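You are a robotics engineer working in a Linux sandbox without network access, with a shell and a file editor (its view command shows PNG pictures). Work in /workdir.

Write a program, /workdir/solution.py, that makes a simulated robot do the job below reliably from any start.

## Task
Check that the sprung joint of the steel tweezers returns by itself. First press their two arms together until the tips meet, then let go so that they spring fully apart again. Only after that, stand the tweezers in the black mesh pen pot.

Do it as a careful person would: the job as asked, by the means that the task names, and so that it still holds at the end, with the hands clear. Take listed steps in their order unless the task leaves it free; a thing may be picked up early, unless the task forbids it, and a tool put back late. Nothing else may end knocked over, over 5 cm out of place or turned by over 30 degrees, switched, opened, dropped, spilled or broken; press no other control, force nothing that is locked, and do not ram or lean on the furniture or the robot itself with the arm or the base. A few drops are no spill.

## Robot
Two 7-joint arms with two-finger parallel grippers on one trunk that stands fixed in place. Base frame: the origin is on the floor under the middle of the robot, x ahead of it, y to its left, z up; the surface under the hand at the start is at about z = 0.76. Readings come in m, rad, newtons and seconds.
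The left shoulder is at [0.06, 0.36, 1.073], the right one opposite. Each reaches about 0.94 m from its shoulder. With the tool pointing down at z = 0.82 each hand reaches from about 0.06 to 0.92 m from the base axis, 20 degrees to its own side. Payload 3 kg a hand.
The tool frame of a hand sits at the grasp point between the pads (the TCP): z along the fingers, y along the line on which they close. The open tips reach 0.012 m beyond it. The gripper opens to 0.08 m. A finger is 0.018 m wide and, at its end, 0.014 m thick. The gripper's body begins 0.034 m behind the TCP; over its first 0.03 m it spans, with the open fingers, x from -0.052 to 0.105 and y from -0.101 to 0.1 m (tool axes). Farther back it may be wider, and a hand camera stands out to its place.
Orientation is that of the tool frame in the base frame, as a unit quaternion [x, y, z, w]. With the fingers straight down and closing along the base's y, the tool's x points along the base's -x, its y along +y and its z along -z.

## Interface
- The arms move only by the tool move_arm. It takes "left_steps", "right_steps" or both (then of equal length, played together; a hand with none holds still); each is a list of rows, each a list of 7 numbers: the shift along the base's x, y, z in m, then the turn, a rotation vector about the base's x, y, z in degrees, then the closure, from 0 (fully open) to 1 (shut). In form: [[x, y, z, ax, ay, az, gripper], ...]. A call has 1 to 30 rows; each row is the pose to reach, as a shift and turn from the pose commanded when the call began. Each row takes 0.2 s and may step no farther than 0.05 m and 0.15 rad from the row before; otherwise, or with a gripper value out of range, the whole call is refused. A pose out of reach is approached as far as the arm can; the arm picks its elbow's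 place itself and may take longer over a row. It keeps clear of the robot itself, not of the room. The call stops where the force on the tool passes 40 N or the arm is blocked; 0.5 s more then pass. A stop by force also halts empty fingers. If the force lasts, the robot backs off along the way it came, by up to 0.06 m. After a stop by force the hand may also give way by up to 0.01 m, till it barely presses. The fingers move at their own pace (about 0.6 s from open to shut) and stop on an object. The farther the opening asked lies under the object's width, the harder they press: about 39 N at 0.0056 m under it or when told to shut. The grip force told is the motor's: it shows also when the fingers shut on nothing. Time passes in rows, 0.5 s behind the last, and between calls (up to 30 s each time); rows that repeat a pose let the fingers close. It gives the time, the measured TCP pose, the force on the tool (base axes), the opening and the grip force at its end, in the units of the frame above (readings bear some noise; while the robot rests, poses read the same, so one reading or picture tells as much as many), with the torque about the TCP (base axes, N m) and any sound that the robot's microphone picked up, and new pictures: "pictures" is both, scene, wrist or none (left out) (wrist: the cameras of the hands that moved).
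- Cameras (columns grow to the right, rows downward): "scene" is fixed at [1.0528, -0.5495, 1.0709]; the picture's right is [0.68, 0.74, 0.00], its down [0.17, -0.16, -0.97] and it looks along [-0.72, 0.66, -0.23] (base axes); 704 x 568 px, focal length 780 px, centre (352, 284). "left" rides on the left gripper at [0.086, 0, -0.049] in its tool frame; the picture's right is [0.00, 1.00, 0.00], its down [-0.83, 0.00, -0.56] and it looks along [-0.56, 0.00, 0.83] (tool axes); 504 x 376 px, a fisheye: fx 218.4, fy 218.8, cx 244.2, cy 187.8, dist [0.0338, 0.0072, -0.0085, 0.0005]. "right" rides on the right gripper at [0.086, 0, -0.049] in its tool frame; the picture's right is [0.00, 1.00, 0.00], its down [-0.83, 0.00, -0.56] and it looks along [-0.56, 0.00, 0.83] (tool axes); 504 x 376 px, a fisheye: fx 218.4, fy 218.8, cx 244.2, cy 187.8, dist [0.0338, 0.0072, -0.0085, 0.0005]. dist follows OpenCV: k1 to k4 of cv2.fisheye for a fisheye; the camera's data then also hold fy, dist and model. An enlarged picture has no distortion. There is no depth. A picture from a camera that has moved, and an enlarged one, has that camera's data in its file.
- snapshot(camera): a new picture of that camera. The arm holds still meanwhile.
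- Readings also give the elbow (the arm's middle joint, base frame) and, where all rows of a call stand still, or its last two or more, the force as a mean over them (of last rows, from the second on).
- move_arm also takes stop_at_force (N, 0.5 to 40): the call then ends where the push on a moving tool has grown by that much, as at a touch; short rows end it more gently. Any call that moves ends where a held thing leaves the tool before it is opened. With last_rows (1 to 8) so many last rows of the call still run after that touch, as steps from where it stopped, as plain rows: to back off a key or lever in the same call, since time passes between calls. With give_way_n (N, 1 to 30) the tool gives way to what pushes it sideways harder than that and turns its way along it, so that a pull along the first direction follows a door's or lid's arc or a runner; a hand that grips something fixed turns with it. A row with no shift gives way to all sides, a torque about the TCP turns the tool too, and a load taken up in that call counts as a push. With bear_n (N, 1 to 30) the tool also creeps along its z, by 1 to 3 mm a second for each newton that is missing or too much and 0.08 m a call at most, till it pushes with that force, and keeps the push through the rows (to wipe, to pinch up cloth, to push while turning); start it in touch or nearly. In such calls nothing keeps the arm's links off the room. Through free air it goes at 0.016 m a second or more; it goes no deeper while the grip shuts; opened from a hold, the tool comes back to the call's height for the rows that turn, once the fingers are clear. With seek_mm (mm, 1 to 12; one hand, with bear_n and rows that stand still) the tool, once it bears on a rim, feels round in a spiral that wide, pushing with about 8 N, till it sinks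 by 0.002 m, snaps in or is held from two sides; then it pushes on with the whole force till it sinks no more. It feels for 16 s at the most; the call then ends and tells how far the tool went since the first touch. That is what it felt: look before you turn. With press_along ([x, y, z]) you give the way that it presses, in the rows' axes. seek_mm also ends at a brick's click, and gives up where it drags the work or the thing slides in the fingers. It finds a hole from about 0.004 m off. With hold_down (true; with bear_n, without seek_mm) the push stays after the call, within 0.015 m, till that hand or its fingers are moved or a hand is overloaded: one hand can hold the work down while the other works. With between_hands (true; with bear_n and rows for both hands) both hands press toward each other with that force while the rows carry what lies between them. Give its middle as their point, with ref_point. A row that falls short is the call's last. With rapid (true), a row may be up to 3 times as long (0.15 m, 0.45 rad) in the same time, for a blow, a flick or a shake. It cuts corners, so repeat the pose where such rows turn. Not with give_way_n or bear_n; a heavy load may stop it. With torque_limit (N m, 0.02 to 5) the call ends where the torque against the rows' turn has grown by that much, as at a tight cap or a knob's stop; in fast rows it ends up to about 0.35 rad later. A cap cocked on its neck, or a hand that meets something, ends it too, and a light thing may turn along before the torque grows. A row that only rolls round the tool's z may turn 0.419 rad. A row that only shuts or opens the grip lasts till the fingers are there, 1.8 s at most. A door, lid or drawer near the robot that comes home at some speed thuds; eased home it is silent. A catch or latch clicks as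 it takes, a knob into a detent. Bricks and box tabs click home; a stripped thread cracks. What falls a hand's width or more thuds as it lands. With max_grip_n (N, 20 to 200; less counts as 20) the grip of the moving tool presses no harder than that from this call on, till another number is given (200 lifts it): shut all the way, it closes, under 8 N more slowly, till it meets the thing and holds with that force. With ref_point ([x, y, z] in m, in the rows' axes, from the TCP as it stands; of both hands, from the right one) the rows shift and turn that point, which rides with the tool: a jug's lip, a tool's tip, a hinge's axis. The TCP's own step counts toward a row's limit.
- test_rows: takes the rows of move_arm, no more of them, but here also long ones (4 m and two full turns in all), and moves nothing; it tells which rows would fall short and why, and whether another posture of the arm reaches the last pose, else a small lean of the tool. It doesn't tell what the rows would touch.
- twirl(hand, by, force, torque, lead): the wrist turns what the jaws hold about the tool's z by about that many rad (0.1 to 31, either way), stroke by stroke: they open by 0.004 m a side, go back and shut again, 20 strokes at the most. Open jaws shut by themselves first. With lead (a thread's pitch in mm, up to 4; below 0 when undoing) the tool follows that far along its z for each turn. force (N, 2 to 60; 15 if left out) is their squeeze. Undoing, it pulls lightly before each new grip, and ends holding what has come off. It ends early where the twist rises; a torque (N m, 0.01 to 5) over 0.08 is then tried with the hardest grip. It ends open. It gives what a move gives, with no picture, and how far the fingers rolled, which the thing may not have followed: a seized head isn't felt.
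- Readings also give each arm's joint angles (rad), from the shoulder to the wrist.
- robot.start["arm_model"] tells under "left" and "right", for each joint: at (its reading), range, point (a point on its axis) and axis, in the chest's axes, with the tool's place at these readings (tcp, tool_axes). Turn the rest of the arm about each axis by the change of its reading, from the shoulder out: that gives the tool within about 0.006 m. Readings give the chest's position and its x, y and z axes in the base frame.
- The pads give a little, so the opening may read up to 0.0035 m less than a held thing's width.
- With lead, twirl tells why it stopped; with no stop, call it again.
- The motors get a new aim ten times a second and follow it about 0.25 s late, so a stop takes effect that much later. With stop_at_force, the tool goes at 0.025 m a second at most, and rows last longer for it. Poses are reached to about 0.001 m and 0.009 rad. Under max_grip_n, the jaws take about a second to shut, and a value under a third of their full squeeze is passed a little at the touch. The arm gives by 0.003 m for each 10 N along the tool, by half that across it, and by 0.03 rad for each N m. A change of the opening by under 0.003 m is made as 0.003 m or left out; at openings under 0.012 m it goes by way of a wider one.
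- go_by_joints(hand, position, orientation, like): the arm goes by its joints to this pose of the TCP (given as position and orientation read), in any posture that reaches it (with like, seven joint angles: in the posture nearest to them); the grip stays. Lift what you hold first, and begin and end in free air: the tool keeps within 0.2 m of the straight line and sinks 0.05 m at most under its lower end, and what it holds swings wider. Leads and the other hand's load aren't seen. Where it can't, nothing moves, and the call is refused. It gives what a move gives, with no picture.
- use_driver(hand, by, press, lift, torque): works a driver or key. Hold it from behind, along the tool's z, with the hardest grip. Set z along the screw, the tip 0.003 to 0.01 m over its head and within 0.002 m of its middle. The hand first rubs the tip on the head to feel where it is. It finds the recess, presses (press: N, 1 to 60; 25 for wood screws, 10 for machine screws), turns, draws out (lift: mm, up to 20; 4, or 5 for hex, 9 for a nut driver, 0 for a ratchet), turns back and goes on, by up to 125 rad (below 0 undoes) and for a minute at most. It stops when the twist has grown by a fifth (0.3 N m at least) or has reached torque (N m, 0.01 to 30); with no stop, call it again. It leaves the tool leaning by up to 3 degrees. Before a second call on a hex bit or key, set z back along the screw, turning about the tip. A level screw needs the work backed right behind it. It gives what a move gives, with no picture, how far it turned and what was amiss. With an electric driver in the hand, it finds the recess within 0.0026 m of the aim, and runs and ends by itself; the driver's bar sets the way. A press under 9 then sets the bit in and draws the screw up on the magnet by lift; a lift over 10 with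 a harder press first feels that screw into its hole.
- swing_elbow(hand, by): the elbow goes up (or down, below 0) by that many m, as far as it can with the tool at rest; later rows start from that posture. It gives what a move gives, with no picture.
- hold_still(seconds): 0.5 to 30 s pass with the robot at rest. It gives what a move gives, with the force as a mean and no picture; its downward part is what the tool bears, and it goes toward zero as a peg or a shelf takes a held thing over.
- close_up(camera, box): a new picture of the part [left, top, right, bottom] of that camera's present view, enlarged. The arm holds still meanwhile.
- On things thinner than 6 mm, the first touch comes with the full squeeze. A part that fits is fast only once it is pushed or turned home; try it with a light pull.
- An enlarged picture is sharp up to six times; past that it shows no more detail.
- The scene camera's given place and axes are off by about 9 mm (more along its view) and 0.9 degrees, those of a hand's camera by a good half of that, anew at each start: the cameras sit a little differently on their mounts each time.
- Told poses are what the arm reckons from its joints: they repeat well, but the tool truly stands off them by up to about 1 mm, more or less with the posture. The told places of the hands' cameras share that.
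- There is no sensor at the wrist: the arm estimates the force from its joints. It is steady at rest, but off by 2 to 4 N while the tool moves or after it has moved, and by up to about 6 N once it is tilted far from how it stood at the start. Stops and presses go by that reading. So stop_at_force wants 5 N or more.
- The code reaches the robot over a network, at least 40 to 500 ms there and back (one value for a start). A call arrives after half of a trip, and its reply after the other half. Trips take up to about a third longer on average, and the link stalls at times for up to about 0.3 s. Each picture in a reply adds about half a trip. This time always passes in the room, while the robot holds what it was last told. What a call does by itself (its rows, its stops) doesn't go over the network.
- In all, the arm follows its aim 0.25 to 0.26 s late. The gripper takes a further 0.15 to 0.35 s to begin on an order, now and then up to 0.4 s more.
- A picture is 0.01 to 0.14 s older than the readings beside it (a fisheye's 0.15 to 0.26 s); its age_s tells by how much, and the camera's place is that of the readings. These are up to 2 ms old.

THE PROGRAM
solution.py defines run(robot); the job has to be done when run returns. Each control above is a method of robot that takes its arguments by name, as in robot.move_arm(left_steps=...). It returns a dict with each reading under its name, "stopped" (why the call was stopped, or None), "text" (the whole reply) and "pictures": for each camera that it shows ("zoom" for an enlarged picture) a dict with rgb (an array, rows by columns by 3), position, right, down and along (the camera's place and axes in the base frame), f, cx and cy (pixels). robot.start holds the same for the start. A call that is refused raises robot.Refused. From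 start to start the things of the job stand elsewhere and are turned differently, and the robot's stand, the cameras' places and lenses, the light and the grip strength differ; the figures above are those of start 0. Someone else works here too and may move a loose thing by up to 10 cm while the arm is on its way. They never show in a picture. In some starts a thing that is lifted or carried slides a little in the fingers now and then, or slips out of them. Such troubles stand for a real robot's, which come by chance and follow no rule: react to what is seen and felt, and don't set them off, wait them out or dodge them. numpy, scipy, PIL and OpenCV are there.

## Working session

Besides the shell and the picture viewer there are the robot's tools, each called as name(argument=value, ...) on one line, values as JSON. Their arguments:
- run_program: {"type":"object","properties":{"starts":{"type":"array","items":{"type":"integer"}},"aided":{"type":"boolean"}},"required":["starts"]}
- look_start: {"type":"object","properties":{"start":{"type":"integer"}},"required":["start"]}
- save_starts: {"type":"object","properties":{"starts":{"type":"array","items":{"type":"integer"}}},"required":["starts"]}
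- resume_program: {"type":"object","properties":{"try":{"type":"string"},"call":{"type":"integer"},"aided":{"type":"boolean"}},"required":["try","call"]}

Start 0 reads:
t: 0.0
left_position: [0.6516, 0.1993, 1.03]
left_orientation: [0.0, 1.0, 0.0, 0.0]
left_wrist_force: [0.0, 0.0, 0.0]
left_ft_torque: [0.0, 0.0, 0.0]
left_gripper_width: 0.0801
left_grip_force: 0.1
left_joint angles: [0.175, 0.232, 0.098, 1.876, -0.026, 1.035, 0.283]
left_elbow: [0.2089, 0.3261, 1.3621]
right_position: [0.5564, -0.3402, 1.0074]
right_orientation: [0.001, 1.0, -0.001, -0.001]
right_wrist_force: [0.0, 0.0, 0.0]
right_ft_torque: [0.0, 0.0, 0.0]
right_gripper_width: 0.0801
right_grip_force: 0.0
right_joint angles: [0.042, -0.072, -0.002, 2.33, -0.002, 0.885, 0.042]
right_elbow: [0.1201, -0.3581, 1.394]
chest position: [0.0, 0.0001, 1.0732]
chest axes: [[1.0, -0.0002, 0.0], [0.0002, 1.0, 0.0], [0.0, 0.0, 1.0]]
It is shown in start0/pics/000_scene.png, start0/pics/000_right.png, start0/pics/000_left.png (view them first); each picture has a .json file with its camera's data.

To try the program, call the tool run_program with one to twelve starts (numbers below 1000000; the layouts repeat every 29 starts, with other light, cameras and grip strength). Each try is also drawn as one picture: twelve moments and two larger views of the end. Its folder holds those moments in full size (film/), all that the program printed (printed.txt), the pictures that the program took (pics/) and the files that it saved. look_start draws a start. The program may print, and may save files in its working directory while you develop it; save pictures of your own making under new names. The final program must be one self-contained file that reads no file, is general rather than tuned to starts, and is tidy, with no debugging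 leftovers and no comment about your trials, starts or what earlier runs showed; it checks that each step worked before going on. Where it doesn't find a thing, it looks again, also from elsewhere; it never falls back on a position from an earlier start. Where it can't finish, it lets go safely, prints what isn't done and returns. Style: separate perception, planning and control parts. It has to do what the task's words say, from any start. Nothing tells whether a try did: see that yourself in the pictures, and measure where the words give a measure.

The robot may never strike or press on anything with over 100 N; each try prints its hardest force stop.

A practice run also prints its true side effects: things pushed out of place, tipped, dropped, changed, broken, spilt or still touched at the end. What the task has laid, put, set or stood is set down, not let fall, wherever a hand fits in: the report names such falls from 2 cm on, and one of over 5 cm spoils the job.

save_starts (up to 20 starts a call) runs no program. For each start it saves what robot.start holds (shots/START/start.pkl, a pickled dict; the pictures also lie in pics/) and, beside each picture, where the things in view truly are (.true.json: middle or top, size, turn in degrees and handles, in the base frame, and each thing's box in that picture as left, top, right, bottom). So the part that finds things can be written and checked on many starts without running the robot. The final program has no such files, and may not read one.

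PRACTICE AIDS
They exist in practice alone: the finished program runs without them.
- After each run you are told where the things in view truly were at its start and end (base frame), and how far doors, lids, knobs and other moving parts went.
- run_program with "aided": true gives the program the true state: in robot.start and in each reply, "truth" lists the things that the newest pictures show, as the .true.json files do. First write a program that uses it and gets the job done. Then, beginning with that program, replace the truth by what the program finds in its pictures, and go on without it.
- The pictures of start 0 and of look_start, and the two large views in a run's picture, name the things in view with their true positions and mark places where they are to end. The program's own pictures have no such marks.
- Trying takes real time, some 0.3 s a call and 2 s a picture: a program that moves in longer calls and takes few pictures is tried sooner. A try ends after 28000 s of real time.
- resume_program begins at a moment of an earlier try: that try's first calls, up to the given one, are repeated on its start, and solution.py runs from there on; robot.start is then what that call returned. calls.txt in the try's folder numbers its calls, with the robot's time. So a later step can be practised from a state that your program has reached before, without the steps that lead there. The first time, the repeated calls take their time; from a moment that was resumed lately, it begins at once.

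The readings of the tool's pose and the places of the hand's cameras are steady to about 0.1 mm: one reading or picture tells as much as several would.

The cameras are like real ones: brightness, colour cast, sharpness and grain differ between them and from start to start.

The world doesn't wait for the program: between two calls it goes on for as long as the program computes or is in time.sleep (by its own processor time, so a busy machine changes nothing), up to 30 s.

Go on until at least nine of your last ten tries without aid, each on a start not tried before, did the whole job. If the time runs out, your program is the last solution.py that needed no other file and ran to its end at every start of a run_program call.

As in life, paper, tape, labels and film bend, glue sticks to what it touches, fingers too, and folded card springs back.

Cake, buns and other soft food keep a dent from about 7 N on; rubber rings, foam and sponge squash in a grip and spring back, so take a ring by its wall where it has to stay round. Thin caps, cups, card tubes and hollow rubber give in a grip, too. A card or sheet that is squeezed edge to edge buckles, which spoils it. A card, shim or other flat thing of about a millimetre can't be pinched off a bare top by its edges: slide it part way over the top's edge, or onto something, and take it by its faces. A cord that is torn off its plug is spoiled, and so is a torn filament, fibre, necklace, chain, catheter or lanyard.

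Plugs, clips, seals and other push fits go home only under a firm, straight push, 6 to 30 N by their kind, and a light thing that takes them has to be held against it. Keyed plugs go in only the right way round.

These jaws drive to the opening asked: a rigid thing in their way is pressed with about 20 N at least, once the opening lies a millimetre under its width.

```bash
cd /workdir; ls -laR . | head -50; cat start0/pics/*.json; nproc; python3 -c "import cv2, scipy, numpy; print(cv2.__version__, scipy.__version__, numpy.__version__)"
```

```text
.:
total 16
drwxr-xr-x  4 agent agent 4096 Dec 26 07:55 .
drwxr-xr-x 22 root  root  4096 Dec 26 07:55 ..
drwxr-xr-x  2 agent agent 4096 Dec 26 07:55 pics
drwxr-xr-x  3 agent agent 4096 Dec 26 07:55 start0

./pics:
total 8
drwxr-xr-x 2 agent agent 4096 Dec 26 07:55 .
drwxr-xr-x 4 agent agent 4096 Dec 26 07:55 ..

./start0:
total 12
drwxr-xr-x 3 agent agent 4096 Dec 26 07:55 .
drwxr-xr-x 4 agent agent 4096 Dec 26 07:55 ..
drwxr-xr-x 2 agent agent 4096 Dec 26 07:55 pics

./start0/pics:
total 1160
drwxr-xr-x 2 agent agent   4096 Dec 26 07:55 .
drwxr-xr-x 3 agent agent   4096 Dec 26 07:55 ..
-rw-r--r-- 1 agent agent    268 Jan  1  1970 000_left.json
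-rw-r--r-- 1 agent agent 308290 Jan  1  1970 000_left.png
-rw-r--r-- 1 agent agent    274 Jan  1  1970 000_right.json
-rw-r--r-- 1 agent agent 300813 Jan  1  1970 000_right.png
-rw-r--r-- 1 agent agent    198 Jan  1  1970 000_scene.json
-rw-r--r-- 1 agent agent 552457 Jan  1  1970 000_scene.png
{"position": [0.5649, 0.1992, 1.0781], "right": [0.0004, 1.0, 0.001], "down": [0.827, -0.0009, 0.5623], "along": [0.5623, 0.0007, -0.827], "f": 218.4, "cx": 244.2, "cy": 187.8, "fy": 218.8, "dist": [0.0338, 0.0072, -0.0085, 0.0005], "model": "fisheye", "age_s": 0.184}{"position": [0.4705, -0.3396, 1.0568], "right": [0.0012, 1.0, -0.0001], "down": [0.8277, -0.0009, 0.5611], "along": [0.5611, -0.0008, -0.8277], "f": 218.4, "cx": 244.2, "cy": 187.8, "fy": 218.8, "dist": [0.0338, 0.0072, -0.0085, 0.0005], "model": "fisheye", "age_s": 0.165}{"position": [1.0528, -0.5495, 1.0709], "right": [0.6771, 0.7359, 0.0], "down": [0.1686, -0.1551, -0.9734], "along": [-0.7163, 0.6591, -0.2291], "f": 780.3, "cx": 352.0, "cy": 284.0, "age_s": 0.079}2
4.12.0 1.16.1 2.3.5
```

View /workdir/start0/pics/000_scene.png

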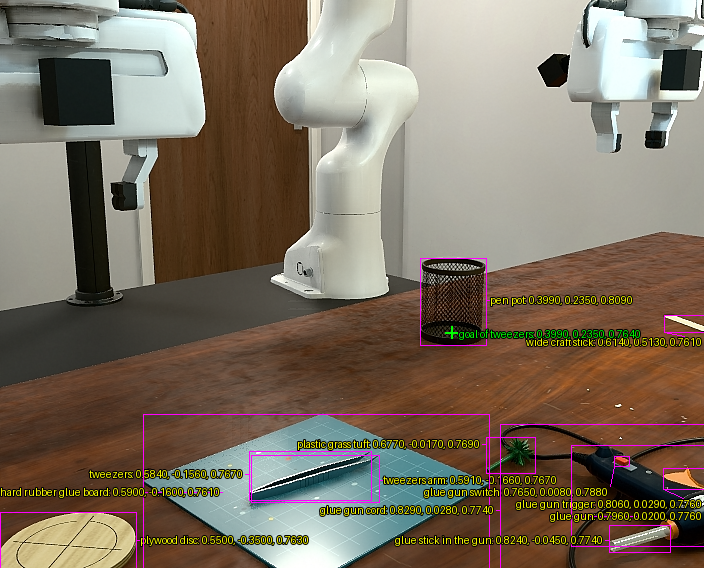

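View /workdir/start0/pics/000_right.png

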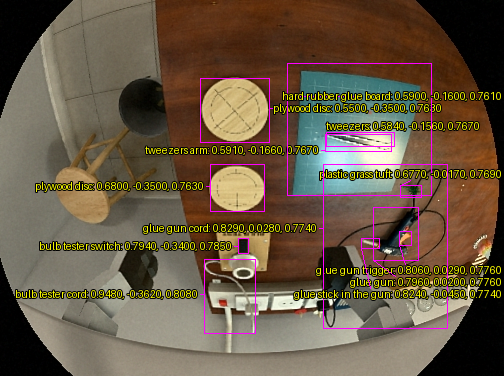

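View /workdir/start0/pics/000_left.png

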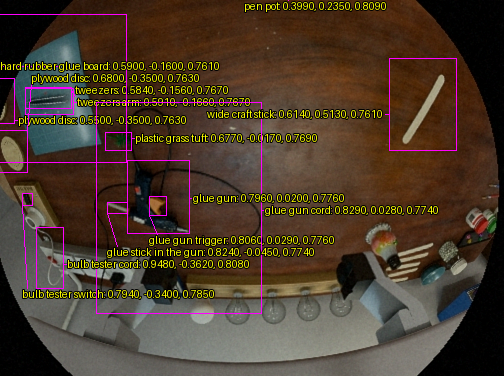

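save_starts(starts=[0,1,2,3,4,5,6,7,8,9,10,11,12,13,14])

```text
shots/0: start.pkl, pics/000_scene.true.json, pics/000_right.true.json, pics/000_left.true.json
shots/1: start.pkl, pics/000_scene.true.json, pics/000_right.true.json, pics/000_left.true.json
shots/2: start.pkl, pics/000_scene.true.json, pics/000_right.true.json, pics/000_left.true.json
shots/3: start.pkl, pics/000_scene.true.json, pics/000_right.true.json, pics/000_left.true.json
shots/4: start.pkl, pics/000_scene.true.json, pics/000_right.true.json, pics/000_left.true.json
shots/5: start.pkl, pics/000_scene.true.json, pics/000_right.true.json, pics/000_left.true.json
shots/6: start.pkl, pics/000_scene.true.json, pics/000_right.true.json, pics/000_left.true.json
shots/7: start.pkl, pics/000_scene.true.json, pics/000_right.true.json, pics/000_left.true.json
shots/8: start.pkl, pics/000_scene.true.json, pics/000_right.true.json, pics/000_left.true.json
shots/9: start.pkl, pics/000_scene.true.json, pics/000_right.true.json, pics/000_left.true.json
shots/10: start.pkl, pics/000_scene.true.json, pics/000_right.true.json, pics/000_left.true.json
shots/11: start.pkl, pics/000_scene.true.json, pics/000_right.true.json, pics/000_left.true.json
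shots/12: start.pkl, pics/000_scene.true.json, pics/000_right.true.json, pics/000_left.true.json
shots/13: start.pkl, pics/000_scene.true.json, pics/000_right.true.json, pics/000_left.true.json
shots/14: start.pkl, pics/000_scene.true.json, pics/000_right.true.json, pics/000_left.true.json
```

```bash
cd /workdir; ls -R shots/0; cat shots/0/pics/000_scene.true.json; python3 -c "
import pickle
d=pickle.load(open('shots/0/start.pkl','rb'))
for k,v in d.items():
    if k=='pictures':
        for c,p in v.items(): print(c,{a:(b if a!='rgb' else b.shape) for a,b in p.items()})
    else: print(k,v)
"
```

```text
shots/0:
pics
start.pkl

shots/0/pics:
000_left.json
000_left.png
000_left.true.json
000_right.json
000_right.png
000_right.true.json
000_scene.json
000_scene.png
000_scene.true.json
{"time_s": 0.0, "things": [{"name": "tweezers arm", "centre": [0.591, -0.166, 0.767], "moves": "turns", "axis": [0.0, 0.0, 1.0], "pivot": [0.581, -0.216, 0.767], "now": -0.0, "shut_open": [0.0, 4.0], "box": [251, 455, 379, 502]}, {"name": "tweezers", "centre": [0.584, -0.156, 0.767], "size": [0.011, 0.124, 0.008], "yaw": 0.0, "tilt": 0, "foot_top_z": [0.763, 0.771], "box": [249, 451, 371, 500]}, {"name": "pen pot", "top": [0.399, 0.235, 0.764], "size": [0.055, 0.055], "yaw": 29.0}, {"name": "plywood disc", "centre": [0.55, -0.35, 0.763], "size": [0.09, 0.09, 0.006], "yaw": -50.0, "tilt": 0, "foot_top_z": [0.76, 0.766], "box": [0, 512, 136, 568]}, {"name": "plywood disc", "centre": [0.68, -0.35, 0.763], "size": [0.09, 0.09, 0.006], "yaw": -90.0, "tilt": 0, "foot_top_z": [0.76, 0.766]}, {"name": "hard rubber glue board", "centre": [0.59, -0.16, 0.761], "size": [0.2, 0.2, 0.003], "yaw": -88.0, "tilt": 0, "foot_top_z": [0.76, 0.763], "box": [143, 414, 489, 568]}, {"name": "bulb tester switch",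 "centre": [0.794, -0.34, 0.785], "moves": "turns", "axis": [0.0, 1.0, 0.0], "pivot": [0.795, -0.34, 0.783], "now": -11.0, "shut_open": [-11.0, 11.0]}, {"name": "glue gun switch", "centre": [0.765, 0.008, 0.788], "moves": "slides", "axis": [0.99, -0.14, 0.0], "now": -0.0, "shut_open": [0.0, 0.006], "box": [614, 456, 629, 466]}, {"name": "plastic grass tuft", "centre": [0.677, -0.017, 0.769], "size": [0.049, 0.025, 0.022], "yaw": -102.0, "tilt": 15, "foot_top_z": [0.752, 0.785], "box": [486, 437, 535, 473]}, {"name": "glue gun trigger", "centre": [0.806, 0.029, 0.776], "moves": "turns", "axis": [-0.01, -0.03, 1.0], "pivot": [0.828, 0.029, 0.777], "now": -0.0, "shut_open": [0.0, 20.0], "box": [663, 468, 704, 489]}, {"name": "pen pot", "centre": [0.399, 0.235, 0.809], "size": [0.08, 0.08, 0.098], "yaw": 29.0, "tilt": 0, "foot_top_z": [0.76, 0.858], "box": [420, 258, 486, 345]}, {"name": "glue gun cord", "centre": [0.829, 0.028, 0.774], "corners": [[1.021, -0.13, 0.854], [0.866, 0.225, 0.762], [0.634, 0.047, 0.762], [0.85, -0.136, 0.764]], "top_z": 0.885, "box": [500, 424, 704, 568]}, {"name": "glue gun", "centre": [0.796, 0.02, 0.776], "size": [0.125, 0.155, 0.031], "yaw": -90.0, "tilt": 2, "foot_top_z": [0.758, 0.794], "box": [571, 445, 704, 546]}, {"name": "glue stick in the gun", "centre": [0.824, -0.045, 0.774], "moves": "slides", "axis": [0.36, 0.93, 0.03], "now": -0.0, "shut_open": [0.0, 0.045], "box": [609, 525, 670, 552]}, {"name": "wide craft stick", "centre": [0.614, 0.513, 0.761], "size": [0.15, 0.018, 0.002], "yaw": -23.0, "tilt": 0, "foot_top_z": [0.76, 0.762], "box": [664, 315, 704, 332]}, {"name": "bulb tester cord", "centre": [0.948, -0.362, 0.808], "corners": [[1.02, -0.32, 0.847], [1.02, -0.32, 0.855], [0.868, -0.399, 0.769], [0.898, -0.43, 0.764]], "top_z":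 0.885}]}stopped None
text t: 0.0
left_position: [0.6516, 0.1993, 1.03]
left_orientation: [0.0, 1.0, 0.0, 0.0]
left_wrist_force: [0.0, 0.0, 0.0]
left_ft_torque: [0.0, 0.0, 0.0]
left_gripper_width: 0.0801
left_grip_force: 0.1
left_joint angles: [0.175, 0.232, 0.098, 1.876, -0.026, 1.035, 0.283]
left_elbow: [0.2089, 0.3261, 1.3621]
right_position: [0.5564, -0.3402, 1.0074]
right_orientation: [0.001, 1.0, -0.001, -0.001]
right_wrist_force: [0.0, 0.0, 0.0]
right_ft_torque: [0.0, 0.0, 0.0]
right_gripper_width: 0.0801
right_grip_force: 0.0
right_joint angles: [0.042, -0.072, -0.002, 2.33, -0.002, 0.885, 0.042]
right_elbow: [0.1201, -0.3581, 1.394]
chest position: [0.0, 0.0001, 1.0732]
chest axes: [[1.0, -0.0002, 0.0], [0.0002, 1.0, 0.0], [0.0, 0.0, 1.0]]
t 0.0
left_position [0.6516, 0.1993, 1.03]
left_orientation [0.0, 1.0, 0.0, 0.0]
left_wrist_force [0.0, 0.0, 0.0]
left_ft_torque [0.0, 0.0, 0.0]
left_gripper_width 0.0801
left_grip_force 0.1
left_joint angles [0.175, 0.232, 0.098, 1.876, -0.026, 1.035, 0.283]
left_elbow [0.2089, 0.3261, 1.3621]
right_position [0.5564, -0.3402, 1.0074]
right_orientation [0.001, 1.0, -0.001, -0.001]
right_wrist_force [0.0, 0.0, 0.0]
right_ft_torque [0.0, 0.0, 0.0]
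right_gripper_width 0.0801
right_grip_force 0.0
right_joint angles [0.042, -0.072, -0.002, 2.33, -0.002, 0.885, 0.042]
right_elbow [0.1201, -0.3581, 1.394]
chest position [0.0, 0.0001, 1.0732]
chest axes [[1.0, -0.0002, 0.0], [0.0002, 1.0, 0.0], [0.0, 0.0, 1.0]]
scene {'position': array([ 1.0528, -0.5495,  1.0709]), 'right': array([0.6771, 0.7359, 0.    ]), 'down': array([ 0.1686, -0.1551, -0.9734]), 'along': array([-0.7163,  0.6591, -0.2291]), 'f': 780.3, 'cx': 352.0, 'cy': 284.0, 'age_s': 0.079, 'rgb': (568, 704, 3)}
right {'position': array([ 0.4705, -0.3396,  1.0568]), 'right': array([ 1.2e-03,  1.0e+00, -1.0e-04]), 'down': array([ 0.8277, -0.0009,  0.5611]), 'along': array([ 5.611e-01, -8.000e-04, -8.277e-01]), 'f': 218.4, 'cx': 244.2, 'cy': 187.8, 'fy': 218.8, 'dist': array([ 0.0338,  0.0072, -0.0085,  0.0005]), 'model': 'fisheye', 'age_s': 0.165, 'rgb': (376, 504, 3)}
left {'position': array([0.5649, 0.1992, 1.0781]), 'right': array([4.e-04, 1.e+00, 1.e-03]), 'down': array([ 0.827 , -0.0009,  0.5623]), 'along': array([ 5.623e-01,  7.000e-04, -8.270e-01]), 'f': 218.4, 'cx': 244.2, 'cy': 187.8, 'fy': 218.8, 'dist': array([ 0.0338,  0.0072, -0.0085,  0.0005]), 'model': 'fisheye', 'age_s': 0.184, 'rgb': (376, 504, 3)}
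arm_model {'left': {'at': [0.17488, 0.23126, 0.09687, 1.87588, -0.02566, 1.03515, 0.28205], 'range': [[-2.86234, 2.86234], [-1.72788, 1.72788], [-2.86234, 2.86234], [0.10472, 3.03687], [-2.86234, 2.86234], [-0.57596, 3.12414], [-3.64774, 2.07694]], 'point': [[0.06, 0.36, 0.0], [0.06, 0.36, 0.0], [0.1313, 0.3474, 0.3076], [0.2086, 0.3256, 0.2888], [0.5669, 0.2239, 0.1639], [0.5669, 0.2239, 0.1639], [0.6514, 0.1993, 0.057]], 'axis': [[0.0, 0.0, -1.0], [0.174, 0.9847, 0.0], [-0.2257, 0.0399, -0.9734], [0.266, 0.9637, -0.0222], [-0.8262, 0.2397, 0.5099], [0.2786, 0.9604, -0.0001], [-0.0006, 0.0003, 1.0]], 'slides': [False, False, False, False, False, False, False], 'tcp': [0.6515, 0.1993, -0.043], 'tool_axes': [[-1.0, 0.0003, -0.0006], [0.0003, 1.0, -0.0003], [0.0006, -0.0003, -1.0]]}, 'right': {'at': [0.04259, -0.07173, -0.00227, 2.32949, -0.00227, 0.88471, 0.04259], 'range': [[-2.86234, 2.86234], [-1.72788, 1.72788], [-2.86234, 2.86234], [0.10472, 3.03687], [-2.86234, 2.86234], [-0.57596, 3.12414], [-3.64774, 2.07694]], 'point': [[0.06, -0.36, 0.0], [0.06, -0.36, 0.0], [0.0374, -0.361, 0.3152], [0.1196, -0.3577, 0.3211], [0.4685, -0.3436, 0.1413], [0.4685, -0.3436, 0.1413], [0.5564, -0.3401, 0.0343]], 'axis': [[0.0, 0.0, 1.0], [-0.0425, 0.9991, 0.0], [-0.0716, -0.003, 0.9974], [-0.0402, 0.9992, 0.0002], [0.7725, 0.0312, -0.6342], [-0.0416, 0.9991, -0.0015], [-0.0009, -0.0016, -1.0]], 'slides': [False, False, False, False, False, False, False], 'tcp': [0.5563, -0.3402, -0.0657], 'tool_axes': [[-1.0, 0.001, 0.0009], [0.001, 1.0, -0.0016], [-0.0009, -0.0016, -1.0]]}}
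```

save_starts(starts=[15,16,17,18,19,20,21,22,23,24,25,26,27,28])

```text
shots/15: start.pkl, pics/000_scene.true.json, pics/000_right.true.json, pics/000_left.true.json
shots/16: start.pkl, pics/000_scene.true.json, pics/000_right.true.json, pics/000_left.true.json
shots/17: start.pkl, pics/000_scene.true.json, pics/000_right.true.json, pics/000_left.true.json
shots/18: start.pkl, pics/000_scene.true.json, pics/000_right.true.json, pics/000_left.true.json
shots/19: start.pkl, pics/000_scene.true.json, pics/000_right.true.json, pics/000_left.true.json
shots/20: start.pkl, pics/000_scene.true.json, pics/000_right.true.json, pics/000_left.true.json
shots/21: start.pkl, pics/000_scene.true.json, pics/000_right.true.json, pics/000_left.true.json
shots/22: start.pkl, pics/000_scene.true.json, pics/000_right.true.json, pics/000_left.true.json
shots/23: start.pkl, pics/000_scene.true.json, pics/000_right.true.json, pics/000_left.true.json
shots/24: start.pkl, pics/000_scene.true.json, pics/000_right.true.json, pics/000_left.true.json
shots/25: start.pkl, pics/000_scene.true.json, pics/000_right.true.json, pics/000_left.true.json
shots/26: start.pkl, pics/000_scene.true.json, pics/000_right.true.json, pics/000_left.true.json
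shots/27: start.pkl, pics/000_scene.true.json, pics/000_right.true.json, pics/000_left.true.json
shots/28: start.pkl, pics/000_scene.true.json, pics/000_right.true.json, pics/000_left.true.json
```

```bash
cd /workdir; cat > summ.py <<'E'
import pickle, json, glob, numpy as np
from PIL import Image
for s in range(29):
    d=pickle.load(open(f'shots/{s}/start.pkl','rb'))
    th={}
    seen={}
    for c in ['scene','left','right']:
        for t in json.load(open(f'shots/{s}/pics/000_{c}.true.json'))['things']:
            if 'top' in t: continue
            th.setdefault(t['name'],t)
            if 'box' in t: seen.setdefault(t['name'],[]).append(c)
    tw=th.get('tweezers');ar=th.get('tweezers arm');p=th.get('pen pot')
    print(s,'L',d['left_position'],'R',d['right_position'],'cam',d['pictures']['scene']['position'])
    print('   tw',tw and (tw['centre'],tw['size'],tw['yaw'],tw['tilt'],tw['foot_top_z']),ar and (ar['pivot'],ar['axis'],ar['shut_open']),seen.get('tweezers'))
    print('   pot',p and (p['centre'],p['size']),seen.get('pen pot'))
    print('   ',sorted(th))
E
python3 summ.py
```

```text
0 L [0.6516, 0.1993, 1.03] R [0.5564, -0.3402, 1.0074] cam [ 1.0528 -0.5495  1.0709]
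   tw ([0.584, -0.156, 0.767], [0.011, 0.124, 0.008], 0.0, 0, [0.763, 0.771]) ([0.581, -0.216, 0.767], [0.0, 0.0, 1.0], [0.0, 4.0]) ['scene', 'left', 'right']
   pot ([0.399, 0.235, 0.809], [0.08, 0.08, 0.098]) ['scene', 'left']
    ['bulb tester cord', 'bulb tester switch', 'glue gun', 'glue gun cord', 'glue gun switch', 'glue gun trigger', 'glue stick in the gun', 'hard rubber glue board', 'pen pot', 'plastic grass tuft', 'plywood disc', 'tweezers', 'tweezers arm', 'wide craft stick']
1 L [0.504, 0.1521, 0.999] R [0.5531, -0.354, 1.0229] cam [0.499  0.6582 1.0425]
   tw ([0.584, -0.056, 0.767], [0.011, 0.124, 0.008], 0.0, 0, [0.763, 0.771]) ([0.581, -0.116, 0.767], [0.0, 0.0, 1.0], [0.0, 4.0]) ['scene', 'left', 'right']
   pot ([0.326, 0.056, 0.809], [0.08, 0.08, 0.098]) ['scene', 'left', 'right']
    ['bulb tester switch', 'glue gun', 'glue gun cord', 'glue gun trigger', 'glue stick in the gun', 'hard rubber glue board', 'pen pot', 'plastic grass tuft', 'plywood disc', 'tweezers', 'tweezers arm']
2 L [0.5249, 0.2142, 1.057] R [0.5228, -0.3345, 1.0536] cam [0.5142 0.6689 1.1369]
   tw ([0.584, -0.106, 0.767], [0.011, 0.124, 0.008], 0.0, 0, [0.763, 0.771]) ([0.581, -0.166, 0.767], [0.0, 0.0, 1.0], [0.0, 4.0]) ['scene', 'left', 'right']
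   pot ([0.383, 0.157, 0.809], [0.08, 0.08, 0.098]) ['scene', 'left', 'right']
    ['bulb tester switch', 'glue gun', 'glue gun cord', 'glue gun trigger', 'hard rubber glue board', 'pen pot', 'plastic grass tuft', 'plywood disc', 'tweezers', 'tweezers arm']
3 L [0.4825, 0.1764, 1.018] R [0.51, -0.3333, 1.0672] cam [ 0.042  -0.6687  1.1751]
   tw ([0.634, -0.106, 0.767], [0.011, 0.124, 0.008], 0.0, 0, [0.763, 0.771]) ([0.631, -0.166, 0.767], [0.0, 0.0, 1.0], [0.0, 4.0]) ['scene', 'left', 'right']
   pot ([0.443, 0.044, 0.809], [0.08, 0.08, 0.098]) ['scene', 'left', 'right']
    ['bulb tester switch', 'hard rubber glue board', 'pen pot', 'plastic grass tuft', 'plywood disc', 'tweezers', 'tweezers arm']
4 L [0.5952, 0.1197, 1.0642] R [0.4049, -0.3581, 1.0516] cam [0.4221 0.7896 1.0661]
   tw ([0.584, -0.206, 0.767], [0.011, 0.124, 0.008], 0.0, 0, [0.763, 0.771]) ([0.581, -0.266, 0.767], [0.0, 0.0, 1.0], [0.0, 4.0]) ['scene', 'left', 'right']
   pot ([0.334, 0.21, 0.809], [0.08, 0.08, 0.098]) ['scene', 'left', 'right']
    ['glue gun', 'glue gun cord', 'glue gun trigger', 'glue stick in the gun', 'hard rubber glue board', 'pen pot', 'plastic grass tuft', 'plywood disc', 'tweezers', 'tweezers arm']
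5 L [0.6073, 0.173, 1.0773] R [0.4632, -0.3438, 0.9812] cam [0.3384 0.6584 1.1826]
   tw ([0.584, -0.156, 0.767], [0.011, 0.124, 0.008], 0.0, 0, [0.763, 0.771]) ([0.581, -0.216, 0.767], [0.0, 0.0, 1.0], [0.0, 4.0]) ['scene', 'left', 'right']
   pot ([0.475, 0.075, 0.809], [0.08, 0.08, 0.098]) ['scene', 'left', 'right']
    ['bulb tester switch', 'glue gun', 'glue gun cord', 'glue gun switch', 'glue gun trigger', 'glue stick in the gun', 'hard rubber glue board', 'pen pot', 'plastic grass tuft', 'plywood disc', 'tweezers', 'tweezers arm', 'wood chip']
6 L [0.4611, 0.2484, 1.0307] R [0.5205, -0.1707, 1.0823] cam [1.0896 0.4479 1.0426]
   tw ([0.634, -0.056, 0.767], [0.011, 0.124, 0.008], 0.0, 0, [0.763, 0.771]) ([0.631, -0.116, 0.767], [0.0, 0.0, 1.0], [0.0, 4.0]) ['scene', 'left', 'right']
   pot ([0.572, 0.258, 0.809], [0.08, 0.08, 0.098]) ['scene', 'left', 'right']
    ['bulb tester switch', 'hard rubber glue board', 'pen pot', 'plastic grass tuft', 'plywood disc', 'tweezers', 'tweezers arm']
7 L [0.4936, 0.2243, 1.0771] R [0.5861, -0.177, 1.0586] cam [ 0.8778 -0.5103  1.1017]
   tw ([0.584, -0.056, 0.767], [0.011, 0.124, 0.008], 0.0, 0, [0.763, 0.771]) ([0.581, -0.116, 0.767], [0.0, 0.0, 1.0], [0.0, 4.0]) ['scene', 'left', 'right']
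   pot ([0.422, 0.309, 0.809], [0.08, 0.08, 0.098]) ['scene', 'left', 'right']
    ['bulb tester cord', 'bulb tester switch', 'glue gun trigger', 'glue stick in the gun', 'hard rubber glue board', 'pen pot', 'plastic grass tuft', 'plywood disc', 'tweezers', 'tweezers arm']
8 L [0.5827, 0.2282, 1.0052] R [0.4945, -0.2297, 1.0766] cam [ 0.6764 -0.6744  1.1478]
   tw ([0.634, -0.106, 0.767], [0.011, 0.124, 0.008], 0.0, 0, [0.763, 0.771]) ([0.631, -0.166, 0.767], [0.0, 0.0, 1.0], [0.0, 4.0]) ['scene', 'left', 'right']
   pot ([0.358, 0.336, 0.809], [0.08, 0.08, 0.098]) ['scene', 'left', 'right']
    ['glue gun', 'glue gun cord', 'glue gun switch', 'glue gun trigger', 'hard rubber glue board', 'pen pot', 'plastic grass tuft', 'plywood disc', 'tweezers', 'tweezers arm', 'wide craft stick']
9 L [0.6685, 0.1758, 1.0119] R [0.4785, -0.265, 1.0567] cam [ 0.859  -0.643   1.1473]
   tw ([0.634, -0.106, 0.767], [0.011, 0.124, 0.008], 0.0, 0, [0.763, 0.771]) ([0.631, -0.166, 0.767], [0.0, 0.0, 1.0], [0.0, 4.0]) ['scene', 'left', 'right']
   pot ([0.5, 0.059, 0.809], [0.08, 0.08, 0.098]) ['scene', 'left', 'right']
    ['glue gun', 'glue gun cord', 'glue gun switch', 'glue gun trigger', 'glue stick in the gun', 'hard rubber glue board', 'pen pot', 'plastic grass tuft', 'plywood disc', 'tweezers', 'tweezers arm']
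10 L [0.5455, 0.1559, 0.9801] R [0.498, -0.2505, 1.0529] cam [ 1.0072 -0.2343  1.2008]
   tw ([0.584, -0.056, 0.767], [0.011, 0.124, 0.008], 0.0, 0, [0.763, 0.771]) ([0.581, -0.116, 0.767], [0.0, 0.0, 1.0], [0.0, 4.0]) ['scene', 'left', 'right']
   pot ([0.397, 0.043, 0.809], [0.08, 0.08, 0.098]) ['scene', 'left', 'right']
    ['bulb tester switch', 'glue gun', 'glue gun cord', 'glue gun trigger', 'glue stick in the gun', 'hard rubber glue board', 'pen pot', 'plastic grass tuft', 'plywood disc', 'tweezers', 'tweezers arm']
11 L [0.5336, 0.0971, 1.0407] R [0.4975, -0.3236, 1.059] cam [0.8729 0.4091 1.1553]
   tw ([0.584, -0.156, 0.767], [0.011, 0.124, 0.008], 0.0, 0, [0.763, 0.771]) ([0.581, -0.216, 0.767], [0.0, 0.0, 1.0], [0.0, 4.0]) ['scene', 'left', 'right']
   pot ([0.314, 0.034, 0.809], [0.08, 0.08, 0.098]) ['scene', 'left', 'right']
    ['bulb tester switch', 'glue gun', 'glue gun cord', 'glue gun trigger', 'glue stick in the gun', 'hard rubber glue board', 'pen pot', 'plastic grass tuft', 'plywood disc', 'tweezers', 'tweezers arm']
12 L [0.5214, 0.1758, 1.0492] R [0.5168, -0.2346, 1.0278] cam [1.0367 0.4093 1.0821]
   tw ([0.584, -0.056, 0.767], [0.011, 0.124, 0.008], 0.0, 0, [0.763, 0.771]) ([0.581, -0.116, 0.767], [0.0, 0.0, 1.0], [0.0, 4.0]) ['scene', 'left', 'right']
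   pot ([0.384, 0.284, 0.809], [0.08, 0.08, 0.098]) ['scene', 'left', 'right']
    ['bulb tester switch', 'glue gun', 'glue gun cord', 'glue gun trigger', 'glue stick in the gun', 'hard rubber glue board', 'pen pot', 'plastic grass tuft', 'plywood disc', 'tweezers', 'tweezers arm']
13 L [0.5468, 0.1203, 1.0646] R [0.4683, -0.406, 1.0791] cam [0.1923 0.6918 1.0456]
   tw ([0.584, -0.206, 0.767], [0.011, 0.124, 0.008], 0.0, 0, [0.763, 0.771]) ([0.581, -0.266, 0.767], [0.0, 0.0, 1.0], [0.0, 4.0]) ['scene', 'left', 'right']
   pot ([0.481, 0.179, 0.809], [0.08, 0.08, 0.098]) ['scene', 'left', 'right']
    ['bulb tester switch', 'glue gun', 'glue gun cord', 'glue gun switch', 'glue gun trigger', 'hard rubber glue board', 'pen pot', 'plastic grass tuft', 'plywood disc', 'tweezers', 'tweezers arm']
14 L [0.4798, 0.0741, 0.9955] R [0.5348, -0.3442, 1.0477] cam [ 1.0123 -0.4797  1.083 ]
   tw ([0.584, -0.156, 0.767], [0.011, 0.124, 0.008], 0.0, 0, [0.763, 0.771]) ([0.581, -0.216, 0.767], [0.0, 0.0, 1.0], [0.0, 4.0]) ['scene', 'left', 'right']
   pot ([0.318, -0.005, 0.809], [0.08, 0.08, 0.098]) ['scene', 'left', 'right']
    ['bulb tester switch', 'glue gun', 'glue gun cord', 'glue gun trigger', 'glue stick in the gun', 'hard rubber glue board', 'pen pot', 'plastic grass tuft', 'plywood disc', 'tweezers', 'tweezers arm']
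15 L [0.5513, 0.1993, 1.0693] R [0.5624, -0.2358, 1.0498] cam [0.171  0.7239 1.0516]
   tw ([0.584, -0.056, 0.767], [0.011, 0.124, 0.008], 0.0, 0, [0.763, 0.771]) ([0.581, -0.116, 0.767], [0.0, 0.0, 1.0], [0.0, 4.0]) ['scene', 'left', 'right']
   pot ([0.34, 0.153, 0.809], [0.08, 0.08, 0.098]) ['scene', 'left', 'right']
    ['bulb tester switch', 'glue gun', 'glue gun cord', 'glue gun switch', 'glue gun trigger', 'glue stick in the gun', 'hard rubber glue board', 'pen pot', 'plastic grass tuft', 'plywood disc', 'tweezers', 'tweezers arm', 'wood chip']
16 L [0.5377, 0.1593, 1.0509] R [0.4751, -0.3475, 1.0151] cam [ 1.0291 -0.2797  1.2419]
   tw ([0.584, -0.106, 0.767], [0.011, 0.124, 0.008], 0.0, 0, [0.763, 0.771]) ([0.581, -0.166, 0.767], [0.0, 0.0, 1.0], [0.0, 4.0]) ['scene', 'left', 'right']
   pot ([0.287, 0.081, 0.809], [0.08, 0.08, 0.098]) ['scene', 'left', 'right']
    ['bulb tester switch', 'glue gun', 'glue gun cord', 'glue gun trigger', 'glue stick in the gun', 'hard rubber glue board', 'pen pot', 'plastic grass tuft', 'plywood disc', 'tweezers', 'tweezers arm']
17 L [0.5477, 0.103, 1.0839] R [0.4327, -0.3237, 0.9841] cam [0.6453 0.5743 1.1877]
   tw ([0.584, -0.156, 0.767], [0.011, 0.124, 0.008], 0.0, 0, [0.763, 0.771]) ([0.581, -0.216, 0.767], [0.0, 0.0, 1.0], [0.0, 4.0]) ['scene', 'left', 'right']
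   pot ([0.276, 0.044, 0.809], [0.08, 0.08, 0.098]) ['scene', 'left', 'right']
    ['bulb tester switch', 'glue gun', 'glue gun cord', 'glue gun trigger', 'glue stick in the gun', 'hard rubber glue board', 'pen pot', 'plastic grass tuft', 'plywood disc', 'tweezers', 'tweezers arm']
18 L [0.6139, 0.1655, 0.9949] R [0.4931, -0.2766, 1.0381] cam [0.7962 0.6258 1.2318]
   tw ([0.584, -0.106, 0.767], [0.011, 0.124, 0.008], 0.0, 0, [0.763, 0.771]) ([0.581, -0.166, 0.767], [0.0, 0.0, 1.0], [0.0, 4.0]) ['scene', 'left', 'right']
   pot ([0.412, 0.257, 0.809], [0.08, 0.08, 0.098]) ['scene', 'left', 'right']
    ['bulb tester switch', 'glue gun', 'glue gun cord', 'glue gun switch', 'glue gun trigger', 'glue stick in the gun', 'hard rubber glue board', 'pen pot', 'plastic grass tuft', 'plywood disc', 'tweezers', 'tweezers arm']
19 L [0.5068, 0.1368, 1.0218] R [0.5269, -0.3092, 1.0806] cam [0.0974 0.5517 1.1881]
   tw ([0.584, -0.106, 0.767], [0.011, 0.124, 0.008], 0.0, 0, [0.763, 0.771]) ([0.581, -0.166, 0.767], [0.0, 0.0, 1.0], [0.0, 4.0]) ['scene', 'left', 'right']
   pot ([0.419, 0.072, 0.809], [0.08, 0.08, 0.098]) ['scene', 'left', 'right']
    ['bulb tester switch', 'glue gun', 'glue gun cord', 'glue gun switch', 'glue gun trigger', 'glue stick in the gun', 'hard rubber glue board', 'pen pot', 'plastic grass tuft', 'plywood disc', 'tweezers', 'tweezers arm']
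20 L [0.5904, 0.1954, 1.0308] R [0.5505, -0.2584, 1.0466] cam [1.0583 0.128  1.2393]
   tw ([0.634, -0.056, 0.767], [0.011, 0.124, 0.008], 0.0, 0, [0.763, 0.771]) ([0.631, -0.116, 0.767], [0.0, 0.0, 1.0], [0.0, 4.0]) ['scene', 'left', 'right']
   pot ([0.364, 0.007, 0.809], [0.08, 0.08, 0.098]) ['scene', 'left', 'right']
    ['bulb tester switch', 'glue gun', 'glue gun cord', 'glue gun trigger', 'glue stick in the gun', 'hard rubber glue board', 'pen pot', 'plastic grass tuft', 'plywood disc', 'tweezers', 'tweezers arm']
21 L [0.5827, 0.1448, 1.0182] R [0.512, -0.219, 0.9882] cam [0.2294 0.9885 1.2145]
   tw ([0.584, -0.056, 0.767], [0.011, 0.124, 0.008], 0.0, 0, [0.763, 0.771]) ([0.581, -0.116, 0.767], [0.0, 0.0, 1.0], [0.0, 4.0]) ['scene', 'left', 'right']
   pot ([0.415, 0.066, 0.809], [0.08, 0.08, 0.098]) ['scene', 'left', 'right']
    ['bulb tester switch', 'glue gun', 'glue gun cord', 'glue gun switch', 'glue gun trigger', 'glue stick in the gun', 'hard rubber glue board', 'pen pot', 'plastic grass tuft', 'plywood disc', 'tweezers', 'tweezers arm']
22 L [0.5488, 0.1483, 1.08] R [0.4843, -0.2839, 1.0805] cam [0.8143 0.538  1.1335]
   tw ([0.584, -0.056, 0.767], [0.011, 0.124, 0.008], 0.0, 0, [0.763, 0.771]) ([0.581, -0.116, 0.767], [0.0, 0.0, 1.0], [0.0, 4.0]) ['scene', 'left', 'right']
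   pot ([0.226, 0.138, 0.809], [0.08, 0.08, 0.098]) ['scene', 'left', 'right']
    ['bulb tester switch', 'glue gun', 'glue gun cord', 'glue gun trigger', 'glue stick in the gun', 'hard rubber glue board', 'pen pot', 'plastic grass tuft', 'plywood disc', 'tweezers', 'tweezers arm']
23 L [0.4961, 0.1449, 1.0129] R [0.5161, -0.3413, 0.9833] cam [ 0.0731 -0.7795  1.1326]
   tw ([0.584, -0.106, 0.767], [0.011, 0.124, 0.008], 0.0, 0, [0.763, 0.771]) ([0.581, -0.166, 0.767], [0.0, 0.0, 1.0], [0.0, 4.0]) ['scene', 'left', 'right']
   pot ([0.379, 0.075, 0.809], [0.08, 0.08, 0.098]) ['scene', 'left', 'right']
    ['bulb tester switch', 'glue gun', 'glue gun cord', 'glue gun trigger', 'glue stick in the gun', 'hard rubber glue board', 'pen pot', 'plastic grass tuft', 'plywood disc', 'tweezers', 'tweezers arm']
24 L [0.5374, 0.1236, 0.9814] R [0.6364, -0.2783, 0.9898] cam [0.649  0.6343 1.104 ]
   tw ([0.584, -0.056, 0.767], [0.011, 0.124, 0.008], 0.0, 0, [0.763, 0.771]) ([0.581, -0.116, 0.767], [0.0, 0.0, 1.0], [0.0, 4.0]) ['scene', 'left', 'right']
   pot ([0.318, 0.035, 0.809], [0.08, 0.08, 0.098]) ['scene', 'left']
    ['bulb tester cord', 'bulb tester plug', 'bulb tester switch', 'glue gun', 'glue gun cord', 'glue gun trigger', 'glue stick in the gun', 'hard rubber glue board', 'pen pot', 'plastic grass tuft', 'plywood disc', 'socket box switch', 'tweezers', 'tweezers arm']
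25 L [0.5417, 0.1216, 1.0155] R [0.52, -0.3272, 1.0769] cam [ 1.0308 -0.3653  1.1857]
   tw ([0.584, -0.106, 0.767], [0.011, 0.124, 0.008], 0.0, 0, [0.763, 0.771]) ([0.581, -0.166, 0.767], [0.0, 0.0, 1.0], [0.0, 4.0]) ['scene', 'left', 'right']
   pot ([0.352, 0.069, 0.809], [0.08, 0.08, 0.098]) ['scene', 'left', 'right']
    ['bulb tester switch', 'glue gun', 'glue gun cord', 'glue gun trigger', 'glue stick in the gun', 'hard rubber glue board', 'pen pot', 'plastic grass tuft', 'plywood disc', 'tweezers', 'tweezers arm']
26 L [0.5228, 0.1129, 1.0106] R [0.5127, -0.3773, 1.011] cam [1.0182 0.0858 1.1606]
   tw ([0.584, -0.156, 0.767], [0.011, 0.124, 0.008], 0.0, 0, [0.763, 0.771]) ([0.581, -0.216, 0.767], [0.0, 0.0, 1.0], [0.0, 4.0]) ['scene', 'left', 'right']
   pot ([0.298, -0.077, 0.809], [0.08, 0.08, 0.098]) ['scene', 'left', 'right']
    ['bulb tester switch', 'glue gun', 'glue gun cord', 'glue gun trigger', 'glue stick in the gun', 'hard rubber glue board', 'pen pot', 'plastic grass tuft', 'plywood disc', 'tweezers', 'tweezers arm']
27 L [0.6151, 0.1367, 1.044] R [0.4397, -0.2795, 1.0835] cam [ 0.8222 -0.6163  1.2023]
   tw ([0.584, -0.156, 0.767], [0.011, 0.124, 0.008], 0.0, 0, [0.763, 0.771]) ([0.581, -0.216, 0.767], [0.0, 0.0, 1.0], [0.0, 4.0]) ['scene', 'left', 'right']
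   pot ([0.502, 0.275, 0.809], [0.08, 0.08, 0.098]) ['scene', 'left', 'right']
    ['glue gun', 'glue gun cord', 'glue gun switch', 'glue gun trigger', 'glue stick in the gun', 'hard rubber glue board', 'pen pot', 'plastic grass tuft', 'plywood disc', 'tweezers', 'tweezers arm']
28 L [0.6263, 0.2542, 1.0298] R [0.5315, -0.2314, 0.9828] cam [ 0.0869 -0.5683  1.2236]
   tw ([0.584, -0.056, 0.767], [0.011, 0.124, 0.008], 0.0, 0, [0.763, 0.771]) ([0.581, -0.116, 0.767], [0.0, 0.0, 1.0], [0.0, 4.0]) ['scene', 'left', 'right']
   pot ([0.529, 0.224, 0.809], [0.08, 0.08, 0.098]) ['scene', 'left', 'right']
    ['bulb tester switch', 'glue gun', 'glue gun cord', 'glue gun switch', 'glue gun trigger', 'glue stick in the gun', 'hard rubber glue board', 'pen pot', 'plastic grass tuft', 'plywood disc', 'tweezers', 'tweezers arm', 'wide craft stick']
```

```bash
cd /workdir; mkdir -p v; cat > mont.py <<'E'
import pickle, json, numpy as np, cv2
from PIL import Image
def mont(ims, cols):
    h=max(i.shape[0] for i in ims); w=max(i.shape[1] for i in ims)
    rows=(len(ims)+cols-1)//cols
    M=np.zeros((rows*h,cols*w,3),np.uint8)
    for k,i in enumerate(ims):
        M[k//cols*h:k//cols*h+i.shape[0],k%cols*w:k%cols*w+i.shape[1]]=i
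    return M
if __name__=='__main__':
    D=[pickle.load(open(f'shots/{s}/start.pkl','rb')) for s in range(29)]
    for c in ['scene','right','left']:
        for a in (0,15):
            ims=[]
            for s in range(a,min(29,a+15)):
                i=D[s]['pictures'][c]['rgb']
                i=cv2.resize(i,(400,int(400*i.shape[0]/i.shape[1])),interpolation=cv2.INTER_AREA)
                cv2.putText(i,str(s),(5,20),0,0.7,(255,255,0),2)
                ims.append(i)
            Image.fromarray(mont(ims,4)).save(f'v/m_{c}_{a}.png')
    i=D[0]['pictures']['scene']['rgb'][430:520,230:400]
    Image.fromarray(cv2.resize(i,None,fx=6,fy=6,interpolation=cv2.INTER_CUBIC)).save('v/tw0.png')
E
python3 mont.py
```

```text
(no output)
```

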